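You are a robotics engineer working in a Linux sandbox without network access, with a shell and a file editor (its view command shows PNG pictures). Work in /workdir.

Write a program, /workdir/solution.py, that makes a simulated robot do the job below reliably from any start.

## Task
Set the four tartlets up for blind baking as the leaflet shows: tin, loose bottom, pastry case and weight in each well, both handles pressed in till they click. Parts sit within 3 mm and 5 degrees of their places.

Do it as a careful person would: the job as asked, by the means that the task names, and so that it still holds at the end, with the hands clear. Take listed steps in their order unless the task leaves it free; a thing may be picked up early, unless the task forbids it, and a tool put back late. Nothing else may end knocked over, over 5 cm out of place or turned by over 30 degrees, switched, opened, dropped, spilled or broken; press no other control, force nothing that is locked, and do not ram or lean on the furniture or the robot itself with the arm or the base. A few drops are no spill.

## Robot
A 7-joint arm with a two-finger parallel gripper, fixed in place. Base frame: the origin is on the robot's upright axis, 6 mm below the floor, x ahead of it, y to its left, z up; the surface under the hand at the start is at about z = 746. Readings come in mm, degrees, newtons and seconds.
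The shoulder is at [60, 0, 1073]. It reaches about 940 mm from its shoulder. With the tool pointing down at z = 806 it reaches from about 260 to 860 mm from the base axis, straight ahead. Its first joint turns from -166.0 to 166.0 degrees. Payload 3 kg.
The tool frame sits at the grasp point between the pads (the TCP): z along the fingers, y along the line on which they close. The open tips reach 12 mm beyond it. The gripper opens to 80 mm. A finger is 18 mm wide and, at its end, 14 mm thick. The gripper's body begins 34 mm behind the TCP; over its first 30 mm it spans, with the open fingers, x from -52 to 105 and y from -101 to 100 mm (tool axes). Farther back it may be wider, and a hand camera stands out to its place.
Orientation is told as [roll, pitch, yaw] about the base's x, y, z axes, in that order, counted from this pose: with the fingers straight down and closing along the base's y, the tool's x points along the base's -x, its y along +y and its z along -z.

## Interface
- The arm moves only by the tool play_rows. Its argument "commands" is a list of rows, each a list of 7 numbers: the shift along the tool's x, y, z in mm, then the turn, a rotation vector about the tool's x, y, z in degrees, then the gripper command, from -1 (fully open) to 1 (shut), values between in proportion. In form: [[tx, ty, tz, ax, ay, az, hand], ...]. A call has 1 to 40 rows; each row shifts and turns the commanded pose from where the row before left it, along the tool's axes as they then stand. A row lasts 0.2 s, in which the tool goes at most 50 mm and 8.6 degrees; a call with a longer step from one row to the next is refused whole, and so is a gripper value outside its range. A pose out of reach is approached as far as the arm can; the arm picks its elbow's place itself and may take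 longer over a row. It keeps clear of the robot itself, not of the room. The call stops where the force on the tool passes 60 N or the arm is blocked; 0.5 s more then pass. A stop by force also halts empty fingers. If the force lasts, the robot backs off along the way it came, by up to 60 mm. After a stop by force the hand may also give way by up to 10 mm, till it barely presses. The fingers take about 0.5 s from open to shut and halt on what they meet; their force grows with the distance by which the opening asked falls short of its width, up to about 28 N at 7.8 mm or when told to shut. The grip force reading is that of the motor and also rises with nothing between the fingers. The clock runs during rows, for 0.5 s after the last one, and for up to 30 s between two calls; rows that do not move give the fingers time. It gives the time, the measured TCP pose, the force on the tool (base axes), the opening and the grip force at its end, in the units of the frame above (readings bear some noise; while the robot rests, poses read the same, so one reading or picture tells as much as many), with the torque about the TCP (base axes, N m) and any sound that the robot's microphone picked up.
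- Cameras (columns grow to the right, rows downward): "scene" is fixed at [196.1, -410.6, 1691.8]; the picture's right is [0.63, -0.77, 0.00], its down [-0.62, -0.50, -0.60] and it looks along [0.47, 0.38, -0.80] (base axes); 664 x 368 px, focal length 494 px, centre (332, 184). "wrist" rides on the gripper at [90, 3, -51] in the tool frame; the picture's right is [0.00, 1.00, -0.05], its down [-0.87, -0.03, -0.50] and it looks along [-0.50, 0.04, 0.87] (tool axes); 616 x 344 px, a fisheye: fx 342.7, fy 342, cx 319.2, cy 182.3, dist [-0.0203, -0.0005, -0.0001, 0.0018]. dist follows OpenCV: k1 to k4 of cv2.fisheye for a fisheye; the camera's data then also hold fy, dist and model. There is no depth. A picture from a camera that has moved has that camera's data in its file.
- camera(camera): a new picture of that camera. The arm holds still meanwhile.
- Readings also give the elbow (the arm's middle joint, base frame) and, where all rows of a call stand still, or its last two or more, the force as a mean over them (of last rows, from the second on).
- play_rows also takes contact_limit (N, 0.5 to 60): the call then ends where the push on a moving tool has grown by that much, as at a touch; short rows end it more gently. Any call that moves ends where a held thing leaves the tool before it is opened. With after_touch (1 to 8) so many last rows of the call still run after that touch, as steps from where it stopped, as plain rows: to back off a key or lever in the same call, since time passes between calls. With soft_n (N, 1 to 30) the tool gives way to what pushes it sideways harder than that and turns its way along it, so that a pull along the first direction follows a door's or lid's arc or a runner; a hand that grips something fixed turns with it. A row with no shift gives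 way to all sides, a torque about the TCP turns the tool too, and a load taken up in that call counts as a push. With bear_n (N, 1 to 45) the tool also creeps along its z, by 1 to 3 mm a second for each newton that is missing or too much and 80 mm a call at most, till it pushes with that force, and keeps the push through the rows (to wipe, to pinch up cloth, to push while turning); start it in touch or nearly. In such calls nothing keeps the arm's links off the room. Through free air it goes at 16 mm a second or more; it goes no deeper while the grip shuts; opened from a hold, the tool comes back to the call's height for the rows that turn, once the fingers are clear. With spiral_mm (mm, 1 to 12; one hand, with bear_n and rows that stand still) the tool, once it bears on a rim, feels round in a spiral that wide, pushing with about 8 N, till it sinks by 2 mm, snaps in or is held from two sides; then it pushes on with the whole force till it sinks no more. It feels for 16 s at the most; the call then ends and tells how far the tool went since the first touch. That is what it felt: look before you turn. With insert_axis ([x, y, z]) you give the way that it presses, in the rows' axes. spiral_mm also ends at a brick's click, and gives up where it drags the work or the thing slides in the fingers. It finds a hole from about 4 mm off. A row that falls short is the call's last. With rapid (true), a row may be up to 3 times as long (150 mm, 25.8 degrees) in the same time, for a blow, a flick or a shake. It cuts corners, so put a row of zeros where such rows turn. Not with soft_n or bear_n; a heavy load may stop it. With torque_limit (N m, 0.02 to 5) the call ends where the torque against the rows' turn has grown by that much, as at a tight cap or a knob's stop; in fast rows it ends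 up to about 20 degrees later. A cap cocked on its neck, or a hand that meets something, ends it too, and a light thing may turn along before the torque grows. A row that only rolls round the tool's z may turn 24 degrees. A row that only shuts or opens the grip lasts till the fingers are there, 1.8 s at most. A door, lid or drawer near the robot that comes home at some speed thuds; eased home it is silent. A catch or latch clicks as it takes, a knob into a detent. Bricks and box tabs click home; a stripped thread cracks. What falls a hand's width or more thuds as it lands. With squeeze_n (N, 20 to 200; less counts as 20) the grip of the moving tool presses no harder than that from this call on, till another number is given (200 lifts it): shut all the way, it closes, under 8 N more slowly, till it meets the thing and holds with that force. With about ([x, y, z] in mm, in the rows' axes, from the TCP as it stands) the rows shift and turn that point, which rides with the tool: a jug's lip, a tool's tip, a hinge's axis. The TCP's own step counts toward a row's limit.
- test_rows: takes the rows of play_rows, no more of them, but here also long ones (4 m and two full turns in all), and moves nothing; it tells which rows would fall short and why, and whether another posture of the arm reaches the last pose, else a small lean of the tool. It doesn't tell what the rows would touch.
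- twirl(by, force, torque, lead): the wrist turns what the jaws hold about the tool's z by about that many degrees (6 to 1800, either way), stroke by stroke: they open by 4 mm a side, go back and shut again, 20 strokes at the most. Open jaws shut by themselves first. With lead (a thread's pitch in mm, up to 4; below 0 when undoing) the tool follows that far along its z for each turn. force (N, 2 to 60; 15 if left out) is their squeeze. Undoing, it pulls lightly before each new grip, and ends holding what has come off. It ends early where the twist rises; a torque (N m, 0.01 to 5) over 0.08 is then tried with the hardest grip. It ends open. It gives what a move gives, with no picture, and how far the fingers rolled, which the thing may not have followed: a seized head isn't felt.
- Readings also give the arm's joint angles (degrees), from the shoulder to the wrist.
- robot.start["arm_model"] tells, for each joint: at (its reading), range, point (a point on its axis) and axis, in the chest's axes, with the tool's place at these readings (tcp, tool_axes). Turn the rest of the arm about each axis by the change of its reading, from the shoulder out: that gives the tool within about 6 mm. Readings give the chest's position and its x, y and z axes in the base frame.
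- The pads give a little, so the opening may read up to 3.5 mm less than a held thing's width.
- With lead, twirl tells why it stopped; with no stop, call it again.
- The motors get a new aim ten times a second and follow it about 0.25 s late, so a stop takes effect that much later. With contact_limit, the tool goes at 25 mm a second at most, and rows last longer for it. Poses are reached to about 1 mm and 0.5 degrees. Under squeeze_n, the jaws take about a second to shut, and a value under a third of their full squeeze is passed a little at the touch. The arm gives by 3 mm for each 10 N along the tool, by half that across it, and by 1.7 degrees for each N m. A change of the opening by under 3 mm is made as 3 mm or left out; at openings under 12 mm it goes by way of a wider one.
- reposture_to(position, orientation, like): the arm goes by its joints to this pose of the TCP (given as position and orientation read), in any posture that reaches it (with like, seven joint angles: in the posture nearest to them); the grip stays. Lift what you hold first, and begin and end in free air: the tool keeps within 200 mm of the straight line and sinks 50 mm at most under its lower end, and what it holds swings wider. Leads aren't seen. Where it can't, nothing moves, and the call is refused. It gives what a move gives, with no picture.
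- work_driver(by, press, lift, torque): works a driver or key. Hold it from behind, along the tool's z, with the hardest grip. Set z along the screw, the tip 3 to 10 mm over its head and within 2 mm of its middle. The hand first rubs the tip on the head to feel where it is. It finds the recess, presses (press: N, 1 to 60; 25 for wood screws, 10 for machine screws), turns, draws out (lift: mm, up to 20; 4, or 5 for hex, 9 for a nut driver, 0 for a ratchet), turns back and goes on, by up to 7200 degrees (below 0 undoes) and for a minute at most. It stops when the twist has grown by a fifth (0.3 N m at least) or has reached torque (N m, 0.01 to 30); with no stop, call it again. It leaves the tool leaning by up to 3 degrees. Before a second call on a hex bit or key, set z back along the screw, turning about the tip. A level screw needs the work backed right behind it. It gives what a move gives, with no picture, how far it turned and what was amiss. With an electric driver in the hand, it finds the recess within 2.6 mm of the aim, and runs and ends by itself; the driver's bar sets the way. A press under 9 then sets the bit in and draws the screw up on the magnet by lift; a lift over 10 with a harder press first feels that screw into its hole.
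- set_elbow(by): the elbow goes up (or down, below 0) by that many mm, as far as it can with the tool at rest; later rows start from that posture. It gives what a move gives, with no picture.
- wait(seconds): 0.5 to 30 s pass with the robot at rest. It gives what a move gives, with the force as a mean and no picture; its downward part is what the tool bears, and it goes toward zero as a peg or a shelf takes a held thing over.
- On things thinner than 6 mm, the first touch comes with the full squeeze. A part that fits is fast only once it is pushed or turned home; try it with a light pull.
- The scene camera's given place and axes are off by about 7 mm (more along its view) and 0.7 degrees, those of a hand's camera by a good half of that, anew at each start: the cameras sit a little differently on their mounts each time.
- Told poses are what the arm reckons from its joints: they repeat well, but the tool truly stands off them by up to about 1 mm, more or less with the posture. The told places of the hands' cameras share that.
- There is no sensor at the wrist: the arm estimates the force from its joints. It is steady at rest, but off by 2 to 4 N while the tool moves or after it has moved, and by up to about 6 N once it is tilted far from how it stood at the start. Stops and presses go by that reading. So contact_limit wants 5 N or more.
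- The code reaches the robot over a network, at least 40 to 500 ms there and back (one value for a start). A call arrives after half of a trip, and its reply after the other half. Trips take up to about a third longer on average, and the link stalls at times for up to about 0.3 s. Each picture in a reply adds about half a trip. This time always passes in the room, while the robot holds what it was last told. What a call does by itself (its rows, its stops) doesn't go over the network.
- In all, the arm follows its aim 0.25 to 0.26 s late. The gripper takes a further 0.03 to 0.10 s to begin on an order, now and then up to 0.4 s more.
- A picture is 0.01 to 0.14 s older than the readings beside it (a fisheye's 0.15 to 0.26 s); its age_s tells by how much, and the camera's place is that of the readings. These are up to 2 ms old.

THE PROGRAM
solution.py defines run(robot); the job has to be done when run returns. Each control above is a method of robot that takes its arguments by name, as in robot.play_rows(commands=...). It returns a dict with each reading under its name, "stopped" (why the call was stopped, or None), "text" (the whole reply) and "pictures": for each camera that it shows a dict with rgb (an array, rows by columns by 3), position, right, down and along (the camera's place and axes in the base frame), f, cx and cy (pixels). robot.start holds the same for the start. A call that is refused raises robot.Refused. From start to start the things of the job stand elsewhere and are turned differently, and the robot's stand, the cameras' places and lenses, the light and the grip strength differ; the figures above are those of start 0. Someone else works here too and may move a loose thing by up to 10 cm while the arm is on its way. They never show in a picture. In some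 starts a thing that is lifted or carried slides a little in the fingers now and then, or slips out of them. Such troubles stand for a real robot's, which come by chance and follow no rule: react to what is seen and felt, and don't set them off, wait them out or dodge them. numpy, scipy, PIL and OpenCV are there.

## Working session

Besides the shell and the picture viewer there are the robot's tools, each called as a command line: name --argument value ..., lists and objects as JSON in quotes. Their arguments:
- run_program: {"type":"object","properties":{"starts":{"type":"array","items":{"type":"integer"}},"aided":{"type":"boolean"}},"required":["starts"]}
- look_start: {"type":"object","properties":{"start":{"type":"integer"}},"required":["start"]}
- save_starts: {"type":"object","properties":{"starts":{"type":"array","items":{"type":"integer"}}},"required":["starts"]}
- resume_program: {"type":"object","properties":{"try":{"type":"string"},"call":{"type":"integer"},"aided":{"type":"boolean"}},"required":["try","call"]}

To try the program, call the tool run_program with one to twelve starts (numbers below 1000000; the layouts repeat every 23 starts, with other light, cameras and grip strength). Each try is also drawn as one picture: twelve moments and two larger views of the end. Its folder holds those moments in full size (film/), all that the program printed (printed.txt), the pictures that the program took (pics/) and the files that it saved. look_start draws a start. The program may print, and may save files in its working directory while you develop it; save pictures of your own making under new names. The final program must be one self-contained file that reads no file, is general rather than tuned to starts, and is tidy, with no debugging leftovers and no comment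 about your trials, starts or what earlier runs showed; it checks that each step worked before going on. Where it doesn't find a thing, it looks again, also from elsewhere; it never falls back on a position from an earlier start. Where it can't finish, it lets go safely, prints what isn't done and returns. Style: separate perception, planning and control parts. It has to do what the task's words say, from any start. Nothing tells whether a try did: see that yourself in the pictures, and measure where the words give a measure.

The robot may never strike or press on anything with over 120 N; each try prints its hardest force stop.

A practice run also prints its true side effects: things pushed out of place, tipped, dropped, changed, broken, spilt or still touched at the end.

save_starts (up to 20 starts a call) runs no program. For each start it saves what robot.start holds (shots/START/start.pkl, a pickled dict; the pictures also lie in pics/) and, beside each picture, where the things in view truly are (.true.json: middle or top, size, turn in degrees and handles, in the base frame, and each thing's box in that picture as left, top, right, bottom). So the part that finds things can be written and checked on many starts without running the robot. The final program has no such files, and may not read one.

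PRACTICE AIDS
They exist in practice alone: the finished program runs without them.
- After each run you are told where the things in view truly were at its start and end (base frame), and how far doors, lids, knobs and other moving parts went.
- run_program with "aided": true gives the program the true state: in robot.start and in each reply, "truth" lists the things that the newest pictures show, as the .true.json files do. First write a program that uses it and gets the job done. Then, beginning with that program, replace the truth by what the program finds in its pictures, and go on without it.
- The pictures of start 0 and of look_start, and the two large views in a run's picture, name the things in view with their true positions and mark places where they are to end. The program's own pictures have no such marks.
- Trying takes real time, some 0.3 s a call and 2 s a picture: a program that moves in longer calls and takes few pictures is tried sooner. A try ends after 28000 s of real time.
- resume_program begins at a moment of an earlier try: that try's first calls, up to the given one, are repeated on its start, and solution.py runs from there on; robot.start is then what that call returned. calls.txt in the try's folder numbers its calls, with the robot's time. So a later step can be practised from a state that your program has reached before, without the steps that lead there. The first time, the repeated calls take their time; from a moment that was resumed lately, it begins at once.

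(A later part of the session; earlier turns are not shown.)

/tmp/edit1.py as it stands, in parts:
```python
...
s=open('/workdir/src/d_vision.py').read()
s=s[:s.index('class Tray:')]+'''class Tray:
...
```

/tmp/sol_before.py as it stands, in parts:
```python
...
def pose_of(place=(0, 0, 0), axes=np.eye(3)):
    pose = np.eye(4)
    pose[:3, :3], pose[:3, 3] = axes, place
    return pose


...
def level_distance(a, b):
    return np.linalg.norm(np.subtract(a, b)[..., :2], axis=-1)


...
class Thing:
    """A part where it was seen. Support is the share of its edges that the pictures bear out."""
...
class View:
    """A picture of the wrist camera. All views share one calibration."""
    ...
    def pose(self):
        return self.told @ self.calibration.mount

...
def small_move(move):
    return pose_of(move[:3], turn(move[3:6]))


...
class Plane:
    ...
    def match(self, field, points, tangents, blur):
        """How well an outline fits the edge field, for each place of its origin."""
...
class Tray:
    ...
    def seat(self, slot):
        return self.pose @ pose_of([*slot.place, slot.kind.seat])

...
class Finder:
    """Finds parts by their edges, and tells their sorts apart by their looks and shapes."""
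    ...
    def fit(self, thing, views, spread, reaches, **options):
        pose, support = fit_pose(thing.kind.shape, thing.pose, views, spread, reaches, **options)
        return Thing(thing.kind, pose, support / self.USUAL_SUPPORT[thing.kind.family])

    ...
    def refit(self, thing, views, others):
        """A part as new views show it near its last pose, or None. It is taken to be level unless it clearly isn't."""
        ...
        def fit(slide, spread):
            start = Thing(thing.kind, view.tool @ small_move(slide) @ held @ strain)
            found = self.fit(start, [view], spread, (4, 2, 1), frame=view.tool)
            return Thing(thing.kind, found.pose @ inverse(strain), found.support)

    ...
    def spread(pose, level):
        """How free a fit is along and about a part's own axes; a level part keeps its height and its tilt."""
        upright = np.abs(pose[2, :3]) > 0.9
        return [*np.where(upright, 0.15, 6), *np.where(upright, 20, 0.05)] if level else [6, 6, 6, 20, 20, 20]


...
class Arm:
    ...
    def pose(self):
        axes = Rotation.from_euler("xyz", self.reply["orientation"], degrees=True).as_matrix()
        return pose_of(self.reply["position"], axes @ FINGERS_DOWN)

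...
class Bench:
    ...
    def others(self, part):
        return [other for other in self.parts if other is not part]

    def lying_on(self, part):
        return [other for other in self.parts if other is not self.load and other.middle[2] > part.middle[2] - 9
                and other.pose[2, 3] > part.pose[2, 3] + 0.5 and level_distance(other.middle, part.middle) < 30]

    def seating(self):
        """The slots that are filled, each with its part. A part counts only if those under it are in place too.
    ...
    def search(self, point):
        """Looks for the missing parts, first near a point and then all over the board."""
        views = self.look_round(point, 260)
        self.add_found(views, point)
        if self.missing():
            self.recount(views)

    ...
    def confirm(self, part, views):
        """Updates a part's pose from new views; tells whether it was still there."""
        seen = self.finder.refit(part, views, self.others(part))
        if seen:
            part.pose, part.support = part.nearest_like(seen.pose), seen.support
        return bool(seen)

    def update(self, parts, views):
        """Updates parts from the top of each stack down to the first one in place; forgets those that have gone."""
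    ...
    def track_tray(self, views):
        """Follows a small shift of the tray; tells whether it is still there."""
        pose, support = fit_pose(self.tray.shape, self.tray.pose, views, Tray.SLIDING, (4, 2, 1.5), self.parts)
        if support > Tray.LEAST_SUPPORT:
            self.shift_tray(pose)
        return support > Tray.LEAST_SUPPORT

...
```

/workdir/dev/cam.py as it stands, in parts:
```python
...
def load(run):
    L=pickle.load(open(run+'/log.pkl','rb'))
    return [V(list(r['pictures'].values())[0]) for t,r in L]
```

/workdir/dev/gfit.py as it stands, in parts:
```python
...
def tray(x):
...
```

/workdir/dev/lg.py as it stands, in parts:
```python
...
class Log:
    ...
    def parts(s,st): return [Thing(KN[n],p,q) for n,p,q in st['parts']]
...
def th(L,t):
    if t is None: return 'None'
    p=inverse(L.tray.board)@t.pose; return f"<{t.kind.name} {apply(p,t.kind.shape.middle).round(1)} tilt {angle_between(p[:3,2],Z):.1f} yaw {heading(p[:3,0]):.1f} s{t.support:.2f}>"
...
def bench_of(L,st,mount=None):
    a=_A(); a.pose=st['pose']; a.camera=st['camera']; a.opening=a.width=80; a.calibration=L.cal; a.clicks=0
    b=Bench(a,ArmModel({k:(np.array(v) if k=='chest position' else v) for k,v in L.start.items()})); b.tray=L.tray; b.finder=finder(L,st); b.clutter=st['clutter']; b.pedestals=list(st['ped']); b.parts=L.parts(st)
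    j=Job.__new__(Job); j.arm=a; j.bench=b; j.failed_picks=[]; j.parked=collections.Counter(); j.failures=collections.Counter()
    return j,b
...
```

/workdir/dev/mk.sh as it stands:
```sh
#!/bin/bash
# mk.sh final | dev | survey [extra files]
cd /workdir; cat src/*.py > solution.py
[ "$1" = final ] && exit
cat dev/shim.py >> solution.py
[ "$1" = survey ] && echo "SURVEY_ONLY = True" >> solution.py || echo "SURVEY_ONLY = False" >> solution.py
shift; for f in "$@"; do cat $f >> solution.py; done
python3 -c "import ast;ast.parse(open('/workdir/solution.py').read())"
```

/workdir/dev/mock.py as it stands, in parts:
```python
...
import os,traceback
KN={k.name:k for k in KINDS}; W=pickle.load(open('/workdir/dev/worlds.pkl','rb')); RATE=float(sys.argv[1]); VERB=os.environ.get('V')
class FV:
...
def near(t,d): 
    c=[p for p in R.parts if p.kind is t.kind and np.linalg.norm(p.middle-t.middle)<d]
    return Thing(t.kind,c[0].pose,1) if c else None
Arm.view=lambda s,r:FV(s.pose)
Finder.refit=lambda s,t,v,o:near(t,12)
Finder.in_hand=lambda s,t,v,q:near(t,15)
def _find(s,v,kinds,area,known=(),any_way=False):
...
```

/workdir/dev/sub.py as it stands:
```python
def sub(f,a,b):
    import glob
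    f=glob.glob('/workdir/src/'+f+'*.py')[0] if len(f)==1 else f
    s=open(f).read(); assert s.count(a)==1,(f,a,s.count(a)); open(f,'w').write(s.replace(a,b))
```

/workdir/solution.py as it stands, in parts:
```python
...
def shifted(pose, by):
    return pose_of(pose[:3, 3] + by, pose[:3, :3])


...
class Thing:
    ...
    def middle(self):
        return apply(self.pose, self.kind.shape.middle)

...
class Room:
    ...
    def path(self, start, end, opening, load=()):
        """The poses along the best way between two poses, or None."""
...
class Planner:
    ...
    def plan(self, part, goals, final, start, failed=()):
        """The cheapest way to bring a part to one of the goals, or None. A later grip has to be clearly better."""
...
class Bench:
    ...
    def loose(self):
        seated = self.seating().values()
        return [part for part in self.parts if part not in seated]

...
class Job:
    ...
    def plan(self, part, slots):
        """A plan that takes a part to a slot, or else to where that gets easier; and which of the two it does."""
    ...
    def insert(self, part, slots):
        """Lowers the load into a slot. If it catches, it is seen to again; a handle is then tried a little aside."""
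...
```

View /workdir/v/a.png

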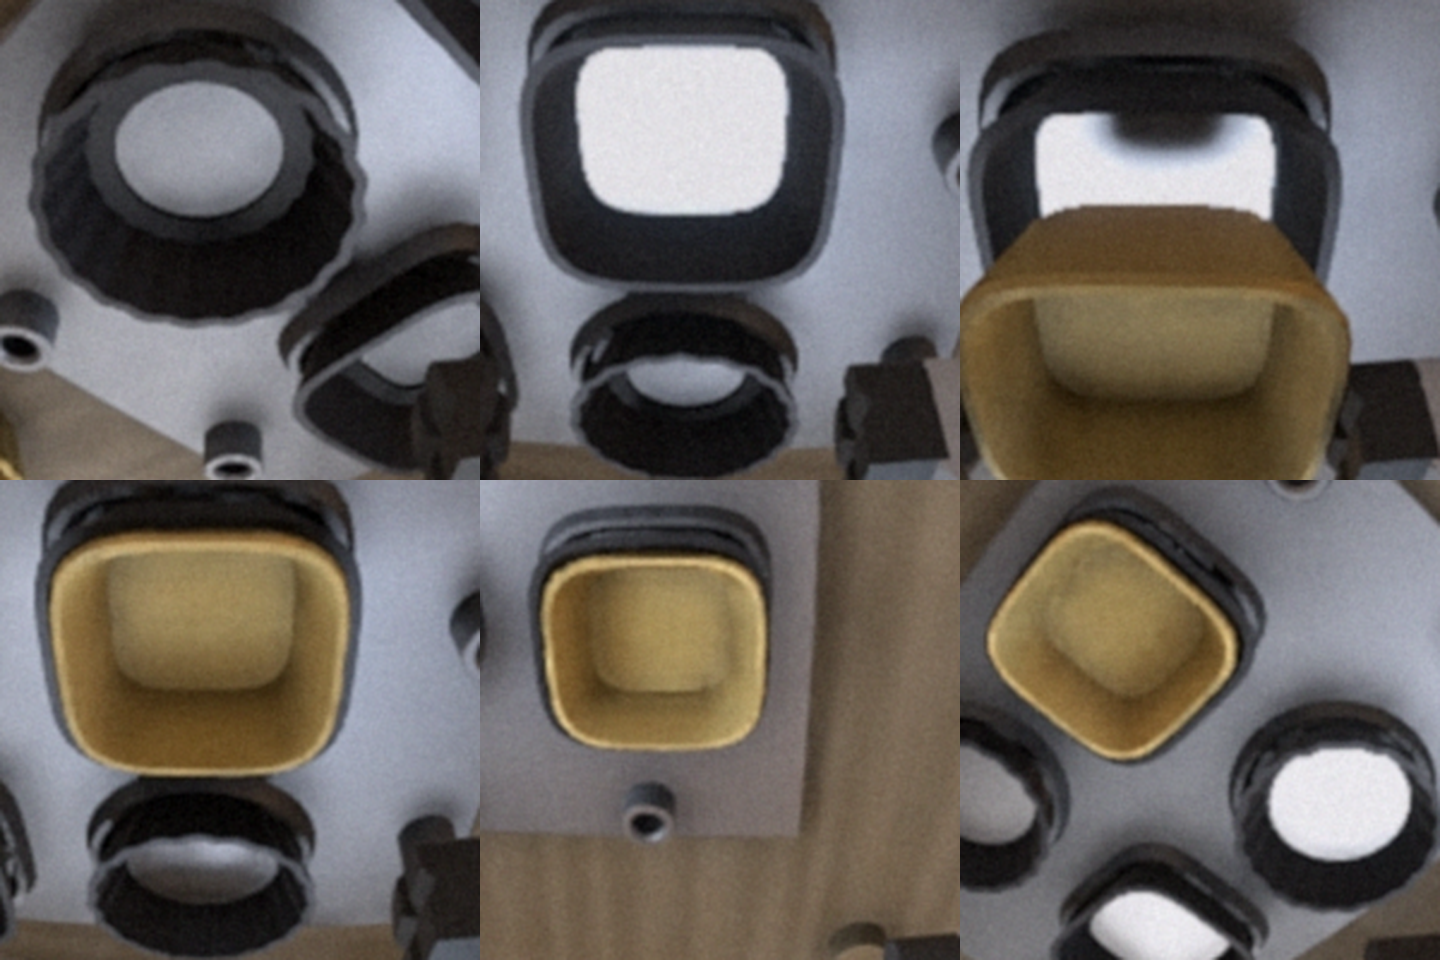

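```bash
cd /workdir && cat > dev/t62.py <<'EOF'
import re,glob,numpy as np,collections
np.set_printoptions(precision=2,suppress=True,linewidth=200)
f=lambda s:np.array(s.split(),float)
R=collections.defaultdict(list)
for fn in sorted(glob.glob('/workdir/runs/0[23]*/out.txt')):
    if fn.split('/')[-2]<'022': continue
    L=open(fn).read().splitlines(); tray=np.zeros(2); ty=0; tool=None; ih=None; tools=[]
    for l in L:
        if m:=re.match(r'  tray True \[(.*?)\] (\S+)',l): tray=f(m[1]); ty=float(m[2]); tools=[]
        if m:=re.match(r'    t\d+ n\d+ \[(.*?)\] lean (\S+) tw (\S+).*F\[(.*?)\]',l): tool=(f(m[1]),float(m[2]),float(m[3]),f(m[4].replace(',',' '))); tools.append(tool)
        if m:=re.match(r'  inhand \d+ <(.*?) \[(.*?)\].*?array\(\[(.*?)\]\)',l): ih=(m[1],f(m[3].replace(',',' ')),re.search(r'ERR \[(.*?)\]',l))
        if (m:=re.match(r'  refit \[\d+\] <(.*?) \[(.*?)\].*?-> <.*? \[(.*?)\] tilt (\S+)',l)) and ih:
            a,b=f(m[2]),f(m[3])
            if ih[0]==m[1] and abs(abs(a[0])-39)<5 and abs(abs(a[1])-39)<5:
                t=np.radians(tool[2]); Rm=np.array([[np.cos(t),np.sin(t)],[-np.sin(t),np.cos(t)]]); e=re.search(r'ERR \[(.*?)\]',l)
                R[m[1]].append((*(Rm@(b-a)[:2]),np.linalg.norm(b-a),*(b-a)[:2],*(Rm@f(e[1])[:2] if e else [np.nan]*2),*(Rm@f(ih[2][1])[:2] if ih[2] else [np.nan]*2),*ih[1][:2]))
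            ih=None
print('cols: off along twist(away from camera), across, |off|, off x, off y, ERR after (along,across), ERR inhand (along,across), inhand shift tool x,y')
for k,v in R.items():
    v=np.array(v); print(k,len(v),'\n mean',np.nanmean(v,0),'\n sd  ',np.nanstd(v,0),'\n top',np.sort(v[:,2])[-8:])
EOF
python3 dev/t62.py
```

```text
cols: off along twist(away from camera), across, |off|, off x, off y, ERR after (along,across), ERR inhand (along,across), inhand shift tool x,y
square tin 99 
 mean [ 0.27  0.04  0.63  0.19  0.03  0.17  0.07 -0.06  0.07  0.16  0.11] 
 sd   [0.46 0.44 0.29 0.45 0.49 0.76 0.78 0.82 0.76 0.37 0.24] 
 top [1.08 1.09 1.12 1.21 1.28 1.3  1.3  1.31]
round tin 98 
 mean [ 0.36  0.01  0.68  0.16  0.04  0.21  0.07 -0.16  0.05  0.22  0.06] 
 sd   [0.55 0.39 0.35 0.5  0.55 0.94 0.62 0.93 0.63 0.31 0.23] 
 top [1.14 1.14 1.14 1.2  1.22 1.28 1.64 1.99]
square bottom 95 
 mean [ 0.11  0.01  0.91  0.17  0.02  0.17  0.11 -0.05  0.12  0.11  0.01] 
 sd   [0.95 0.77 0.84 0.87 0.85 0.73 0.68 0.82 0.53 0.25 0.06] 
 top [1.87 1.93 1.98 2.08 2.33 2.51 2.6  6.67]
round bottom 96 
 mean [ 0.19 -0.05  0.93  0.14 -0.04  0.08  0.15 -0.09  0.1   0.13  0.03] 
 sd   [0.8  0.77 0.65 0.76 0.82 0.56 0.63 0.65 0.64 0.24 0.09] 
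 top [2.2  2.27 2.28 2.31 2.42 2.44 2.5  2.6 ]
square case 95 
 mean [-0.37 -0.07  0.67 -0.11 -0.15  0.34  0.12  0.75  0.17 -0.58  0.08] 
 sd   [0.53 0.41 0.38 0.5  0.56 0.69 0.82 0.87 0.66 0.35 0.17] 
 top [1.2  1.22 1.3  1.35 1.4  1.56 1.6  2.38]
round case 96 
 mean [ 0.    0.06  0.6   0.07  0.02  0.23  0.14  0.2   0.1  -0.18  0.04] 
 sd   [0.51 0.43 0.32 0.39 0.54 0.76 0.79 0.81 0.62 0.41 0.15] 
 top [1.12 1.14 1.17 1.21 1.24 1.26 1.26 1.81]
square weight 95 
 mean [ 0.61 -0.03  0.82  0.3   0.14  0.51  0.02 -0.07  0.03  0.14  0.03] 
 sd   [0.52 0.41 0.39 0.56 0.63 0.77 0.75 0.76 0.56 0.33 0.1 ] 
 top [1.3  1.39 1.49 1.5  1.51 1.7  1.81 1.9 ]
round weight 95 
 mean [ 0.68  0.    0.84  0.35  0.14  0.6  -0.05 -0.05 -0.07  0.19  0.01] 
 sd   [0.47 0.45 0.42 0.59 0.63 0.74 0.69 0.76 0.6  0.43 0.1 ] 
 top [1.56 1.58 1.6  1.7  1.84 1.92 1.92 2.1 ]
```

```bash
cd /workdir/dev && cat > t63.py <<'EOF'
from lg import *
import json
L=Log('031_start220'); cam=inverse(L.v(5).tool)@L.v(5).told
def V(n,op=57):
    P=f'/workdir/runs/030_start220/pics/{n}_wrist'; p=json.load(open(P+'.json')); p['rgb']=cv2.imread(P+'.png')[...,::-1]
    told=pose_of(p['position'],np.array([p['right'],p['down'],p['along']]).T); return View(p,told@inverse(cam),op,L.cal)
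st=[s for s in L.states if s['tag']=='plan square case'][0]; j,b=bench_of(L,st); F=b.finder
vs=[V(n) for n in (296,299,302)]
slot=[s for s in b.tray.slots if s.kind.name=='square case' and s.place==(-39,39)][0]
c=Thing(slot.kind,b.tray.seat(slot),1); b.parts.append(c)
print(b.track_tray(vs),(inverse(b.tray.board)@b.tray.pose)[:3,3])
for v in ([V(293)],vs):
    print(th(L,F.refit(c,v,b.others(c))))
    for r in ((4,2,1.5),(7,4,2,1.5)): 
        t=F.fit(c,v,F.spread(c.pose,False),r,hiding=b.others(c)); print('  free',th(L,t),t.pose[:3,2])
tin=[p for p in b.parts if p.kind.family=='tin' and level_distance(p.middle,c.middle)<9][0]
print(th(L,F.refit(tin,[V(217,44)],[])),th(L,F.refit(tin,vs,[c])))
bo=[p for p in b.parts if p.kind.family=='bottom' and level_distance(p.middle,c.middle)<9][0]
print(th(L,F.refit(bo,[V(217,44)],[tin])),th(L,F.fit(bo,[V(217,44)],F.spread(bo.pose,False),(4,2,1.5),hiding=[tin])))
EOF
OMP_NUM_THREADS=1 python3 t63.py
```

```text
True [ 0.2  -0.1  -0.02]
<square case [-37.8  39.5  11.1] tilt 1.5 yaw 0.1 s1.40>
  free <square case [-37.8  39.5  11.1] tilt 1.5 yaw 0.1 s1.40> [-0.03 -0.    1.  ]
  free <square case [-37.8  39.5  11.1] tilt 1.5 yaw 0.1 s1.38> [-0.03 -0.    1.  ]
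<square case [-40.1  39.6  13.8] tilt 0.0 yaw -0.5 s1.15>
  free <square case [-40.   39.6  13.5] tilt 0.1 yaw -0.4 s1.17> [-0. -0.  1.]
  free <square case [-40.   39.6  13.5] tilt 0.1 yaw -0.4 s1.17> [-0. -0.  1.]
<square tin [-40.9  38.7   9.6] tilt 0.0 yaw -0.3 s0.83> <square tin [-38.9  39.3   9.6] tilt 0.0 yaw -0.1 s1.17>
<square bottom [-38.2  38.5   3. ] tilt 0.0 yaw 0.2 s1.06> <square bottom [-38.8  38.5   4.5] tilt 2.3 yaw 0.3 s1.10>
```

```bash
cd /workdir/dev && python3 - <<'EOF'
import json,glob,numpy as np
A=[[(f[-14:-11],np.array(json.load(open(f))['position'])) for f in sorted(glob.glob(f'/workdir/runs/{r}_start220/pics/*wrist.json'))] for r in ('030','031')]
print(len(A[0]),len(A[1]))
for a in A[0][14:75]:
    b=min(A[1],key=lambda b:np.linalg.norm(a[1]-b[1])); print(a[0],a[1],b[0],(a[1]-b[1]).round(1))
EOF
cat >> t63.py <<'EOF'
print('chain'); b.tray.pose=b.tray.board; c.pose=b.tray.seat(slot); b.seating(); b.seated.discard(c)
b.confirm(c,[V(293)]); print(th(L,c),c in b.seating().values())
for ns in ((296,299,302),(306,309,312)):
    vs=[V(n) for n in ns]; print(b.track_tray(vs),(inverse(b.tray.board)@b.tray.pose)[:3,3])
    ps=[p for p in b.parts if level_distance(p.middle,c.middle)<45]; print([(p.kind.name,[q.kind.name for q in b.lying_on(p)]) for p in ps])
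    b.update(ps,vs); print([th(L,p) for p in ps],c in b.seating().values())
EOF
OMP_NUM_THREADS=1 python3 t63.py | sed -n '/chain/,$p'
```

```text
111 100
058 [ 577.2  -52.3 1215.4] 058 [-0.8  1.3 -0.8]
061 [ 562.5  241.  1215.8] 061 [2.2 0.  0.4]
066 [ 610.6  327.5 1215.5] 066 [-0.9 -0.2 -0.2]
070 [648.  -48.  995.8] 070 [ 0.6  0.3 -0.6]
074 [657.1  57.9 966.2] 074 [-0.6  0.3 -0.3]
077 [633.8 137.9 926.6] 077 [0.2 0.4 0.9]
081 [571.8 -51.6 936. ] 081 [-0.7 -0.1 -1.2]
085 [ 687.4 -252.9  921.4] 085 [ 0.4 -0.9 -0.3]
089 [687.6 -92.5 992.2] 089 [1.2 0.7 0.3]
098 [ 509.8  235.8 1029.6] 098 [-0.7 -1.7  0. ]
101 [ 530.3  199.8 1027.1] 101 [-0.2  0.4  0. ]
105 [ 686.9  137.3 1028.7] 105 [-0.1 -1.3 -0.2]
108 [ 485.7  -49.9 1029.9] 108 [-1.4  1.8  1.1]
112 [ 687.3 -244.5 1028. ] 112 [-1.4 -1.7 -1.4]
116 [ 610.2 -325.4 1030.2] 115 [0.5 0.6 0.9]
119 [ 508.4 -343.8 1028.8] 119 [-0.6 -1.  -0.5]
123 [ 680.6 -263.1  866.6] 123 [-0.2 -1.9  0.5]
126 [ 680.6 -263.1  866.6] 123 [-0.2 -1.9  0.5]
134 [644.7 -89.2 859.8] 131 [-0.7 -1.1  0.2]
141 [645.  -88.1 872.9] 138 [-0.3 -1.6 -0.4]
144 [681.7 213.  867.5] 141 [1.5 0.9 1.1]
152 [566.8  -9.1 861. ] 149 [0.3 0.8 0.5]
159 [567.8  -8.  872.7] 156 [ 1.5  2.4 -0.9]
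163 [677.4 130.1 866.5] 160 [-0.7 44.7  0. ]
170 [657.4  33.9 861.6] 357 [ 8.8 21.  -3.7]
177 [657.7  34.1 874.2] 357 [ 9.1 21.2  8.9]
180 [ 558.  -338.7  867.4] 495 [-10.5  64.5 -17.5]
188 [592.6 -28.7 861.8] 286 [ 25.8 -19.1  -2. ]
195 [592.4 -27.7 874.5] 156 [ 26.1 -17.3   0.9]
198 [491.1 122.4 864.2] 198 [-0.2 -0.4  0.1]
206 [566.7  -9.4 856.9] 205 [1.2 0.1 0.7]
217 [567.1  -9.8 885.4] 214 [0.8 0.  1.8]
220 [590.  189.3 865.7] 217 [1.5 1.7 0.5]
228 [647.5 -86.7 856.9] 225 [ 2.8 -0.4  1.1]
236 [645.4 -87.  884.7] 330 [-0.5  0.   0.9]
240 [496.4 210.1 864.8] 238 [-1.  -1.   1.7]
247 [645.7 -10.2 857.2] 246 [ 1.2 -1.7  1.9]
256 [644.8 -10.3 882.9] 255 [ 0.3 -0.5  1. ]
259 [588.1 305.6 865.3] 258 [ 1.8  0.1 -0.6]
267 [567.8 -86.5 856.1] 266 [0.9 0.1 0.4]
274 [566.  -87.9 885.8] 274 [-0.4 -2.2  2.4]
278 [578.2 175.7 870.2] 277 [ 1.   0.6 -0.2]
285 [566.4  -9.4 864. ] 286 [-0.4  0.2  0.2]
293 [566.2  -9.3 883.6] 214 [-0.1  0.5  0. ]
296 [639.4 -92.1 939.5] 330 [-6.5 -5.1 55.7]
299 [566.2 -14.6 939.7] 081 [-6.3 36.9  2.5]
302 [632.1  70.8 941.1] 481 [-19.8 -23.3  -2.7]
306 [639.  -92.2 939.4] 330 [-6.9 -5.2 55.6]
309 [566.  -14.6 941.2] 512 [ 15.9  32.4 -10.2]
312 [631.5  71.4 940.8] 481 [-20.4 -22.7  -3. ]
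316 [639.1 -91.4 939. ] 330 [-6.8 -4.4 55.2]
319 [565.1 -14.8 939.8] 512 [ 15.   32.2 -11.6]
322 [631.7  70.5 940.4] 481 [-20.2 -23.6  -3.4]
326 [639.6 -91.3 939.9] 330 [-6.3 -4.3 56.1]
329 [564.9 -14.8 939.5] 512 [ 14.8  32.2 -11.9]
332 [631.   70.9 940.7] 481 [-20.9 -23.2  -3.1]
336 [639.6 -92.1 940.2] 330 [-6.3 -5.1 56.4]
339 [565.1 -14.8 939.5] 512 [ 15.   32.2 -11.9]
342 [630.9  70.9 939.8] 481 [-21.  -23.2  -4. ]
346 [640.5 -92.  939.4] 330 [-5.4 -5.  55.6]
349 [565.4 -14.9 940.6] 512 [ 15.3  32.1 -10.8]
chain
<square case [-39.9  40.2  13.9] tilt 0.0 yaw -0.3 s1.21> True
True [ 0.2 -0.1 -0. ]
[('square bottom', ['square case']), ('square tin', ['square bottom', 'square case']), ('square case', [])]
['<square bottom [-38.9  39.1   3. ] tilt 0.0 yaw 0.6 s1.10>', '<square tin [-38.7  39.3   9.6] tilt 0.0 yaw -0.0 s1.38>', '<square case [-40.1  39.6  13.8] tilt 0.0 yaw -0.5 s1.15>'] True
True [ 0.03 -0.2   0.  ]
[('square bottom', ['square case']), ('square tin', ['square bottom', 'square case']), ('square case', [])]
['<square bottom [-39.  39.   3.] tilt 0.0 yaw 0.6 s1.10>', '<square tin [-38.8  39.2   9.6] tilt 0.0 yaw -0.1 s1.38>', '<square case [-40.3  39.7  13.8] tilt 0.0 yaw 0.0 s1.20>'] True
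```

```bash
cd /workdir && cat >> dev/t63.py <<'EOF'
print('forced'); b.tray.pose=b.tray.board; c.pose=shifted(b.tray.seat(slot),[1.2,.5,-2.8]); b.seated.discard(c); vs=[V(n) for n in (296,299,302)]
print([q.kind.name for q in b.lying_on(c)])
try: print(j.plan(c,[slot])[0].cost)
except Setback as e: print(e)
b.update(ps,vs); print(th(L,c),c in b.seating().values())
EOF
(cd dev; OMP_NUM_THREADS=1 python3 t63.py | sed -n '/forced/,$p')
python3 - <<'EOF'
import sys; sys.path.insert(0,'/workdir/dev')
from sub import sub
sub('k','''        return [other for other in self.parts if other is not self.load and other.middle[2] > part.middle[2] - 9
''','''        """The parts that cover one. A seated part lies on none but seated ones."""
        among = self.loose() if part in self.loose() else self.parts
        return [other for other in among if other is not self.load and other.middle[2] > part.middle[2] - 9
''')
sub('k','''        free = [top for top in bench.pedestals if all(level_distance(top, other.middle) > 40 for other in bench.others(part))]
''','''        free = [top for top in bench.pedestals
                if all(level_distance(top, other.middle) > 40 for other in bench.others(part))]
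''')
EOF
dev/mk.sh final; grep -n "lying_on" solution.py; cd dev; OMP_NUM_THREADS=1 python3 t63.py | sed -n '/forced/,$p'
```

```text
forced
['square bottom']
there is no room to take the square case
<square case [-37.8  39.5  11.1] tilt 0.0 yaw 0.0 s1.20> False
1312:    def lying_on(self, part):
1507:        for part in sorted(parts, key=lambda part: len(self.lying_on(part))):
1508:            cover, showing = self.lying_on(part), Finder.best_views(views, part.middle, 3)
forced
[]
there is no room to take the square case
<square case [-40.1  39.6  13.8] tilt 0.0 yaw -0.5 s1.15> True
```

```bash
cd /workdir; cd dev && sed -n '81,$p' mock.py; python3 - <<'EOF'
s=open('mock.py').read()
s=s.replace("Finder.refit=lambda s,t,v,o:near(t,12)\n",'''NOISE=float(os.environ.get('NOISE',0))
def _refit(s,t,v,o):
    r=near(t,12)
    if not r or not NOISE: return r
    u=R.rng.random()*len(v)**2
    if u<NOISE/3: return None
    k=[1.5,1.5,2.5,4,4,3] if u<NOISE else [.3,.3,.05,0,0,.5]
    return Thing(r.kind,r.pose@small_move(R.rng.normal(size=6)*k),1)
Finder.refit=_refit
''')
open('mock.py','w').write(s)
import pickle; print(list(pickle.load(open('worlds.pkl','rb'))))
EOF
(NOISE=0.25 OMP_NUM_THREADS=1 timeout 560 python3 mock.py 0.001 69 72 77 80 > /tmp/m1.txt 2>&1 &); NOISE=0.25 OMP_NUM_THREADS=1 timeout 560 python3 mock.py 0.001 81 85 87 89 > /tmp/m2.txt 2>&1; sleep 10; cat /tmp/m1.txt /tmp/m2.txt | grep -v "^   [a-z]* *[a-z]* \[" | sed 's/\(round\|square\) //' | sort | uniq -c | sort -rn | head -40
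```

```text
if __name__=='__main__':
  for s in (list(map(int,sys.argv[2:])) or W):
    R=Fake(W[s],s+int(os.environ.get('SEED',0))); t=time.time(); print('==',s)
    try: run(R)
    except Exception: traceback.print_exc()
    print('   sim %.0f calls %d cpu %.0f'%(R.t,R.calls,time.time()-t),flush=True)
[69, 72, 73, 77, 80, 81, 85, 87, 89, 91]
      9 Trying again: the case isn't where it was.
      8 Done.
      7 Trying again: the weight isn't where it was.
      7 Trying again: the tin isn't where it was.
      4    !moved case
      2 Trying again: the arm was stopped on its way.
      2    !moved weight
      1 Trying again: the handle isn't where it was.
      1 == 89
      1 == 87
      1 == 85
      1 == 81
      1 == 80
      1 == 77
      1 == 72
      1 == 69
      1    sim 756 calls 320 cpu 55
      1    sim 741 calls 293 cpu 51
      1    sim 735 calls 291 cpu 51
      1    sim 670 calls 271 cpu 45
      1    sim 659 calls 263 cpu 48
      1    sim 644 calls 264 cpu 43
      1    sim 599 calls 251 cpu 47
      1    sim 578 calls 242 cpu 34
      1    !slip tin [-39. -39.  22.]
      1    !slip tin [-27. -93.  42.]
      1    !slip bottom [-28. 157.  38.]
      1    !slide handle
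      1    !moved tin
      1    !moved handle
```

```bash
cd /workdir/dev && sed -i "s/    print('   sim %.0f calls/    print('TRUE open',sum(not any(p.kind is sl.kind and p.is_at(R.tray.seat(sl),3,5) for p in R.parts) for sl in R.tray.slots))\n    print('   sim %.0f calls/" mock.py; (SEED=100 NOISE=0.5 OMP_NUM_THREADS=1 timeout 560 python3 mock.py 0.002 69 72 77 80 91 73 > /tmp/m1.txt 2>&1 &); SEED=200 NOISE=0.5 OMP_NUM_THREADS=1 timeout 560 python3 mock.py 0.002 81 85 87 89 91 69 > /tmp/m2.txt 2>&1; sleep 5; cat /tmp/m1.txt /tmp/m2.txt | grep -v "^   [a-z]* *[a-z]* \[\|^==\|sim\|  !" | sed 's/\(round\|square\) //' | sort | uniq -c | sort -rn | head -30 | cut -c1-200
```

```text
     13 Trying again: the weight isn't where it was.
     12 Trying again: the tin isn't where it was.
     11 Trying again: the case isn't where it was.
     11 Trying again: the bottom isn't where it was.
     11 TRUE open 0
     11 Done.
      4 Trying again: the arm was stopped on its way.
      2 Trying again: the handle isn't where it was.
      1 Trying again: the case slipped out.
```

```bash
cd /workdir; tail -n 4 /tmp/m1.txt /tmp/m2.txt; dev/mk.sh final; md5sum solution.py; python3 -c "import ast;ast.parse(open('solution.py').read())"; grep -c "DEV SHIM\|pickle\|open(" solution.py; tail -n 10 solution.py
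```

```text
==> /tmp/m1.txt <==
   handle [-137.   -0.    1.] direct 67.9 (lean 25 tw 30) spare 15 1.1s
Done.
TRUE open 0
   sim 945 calls 354 cpu 91

==> /tmp/m2.txt <==
   handle [-137.    0.    1.] direct 17.2 (lean 25 tw -30) spare 15 0.2s
Done.
TRUE open 0
   sim 726 calls 298 cpu 49
15cb29f60240cf38af63bbc5f355c1ef  solution.py
0


def run(robot):
    job = Job(robot)
    for stage in (job.run, job.withdraw):
        try:
            stage()
        except Setback as reason:
            print(f"Stopped: {reason}.")
    print("Not done: " + "; ".join(job.undone()) + "." if job.undone() else "Done.")
```

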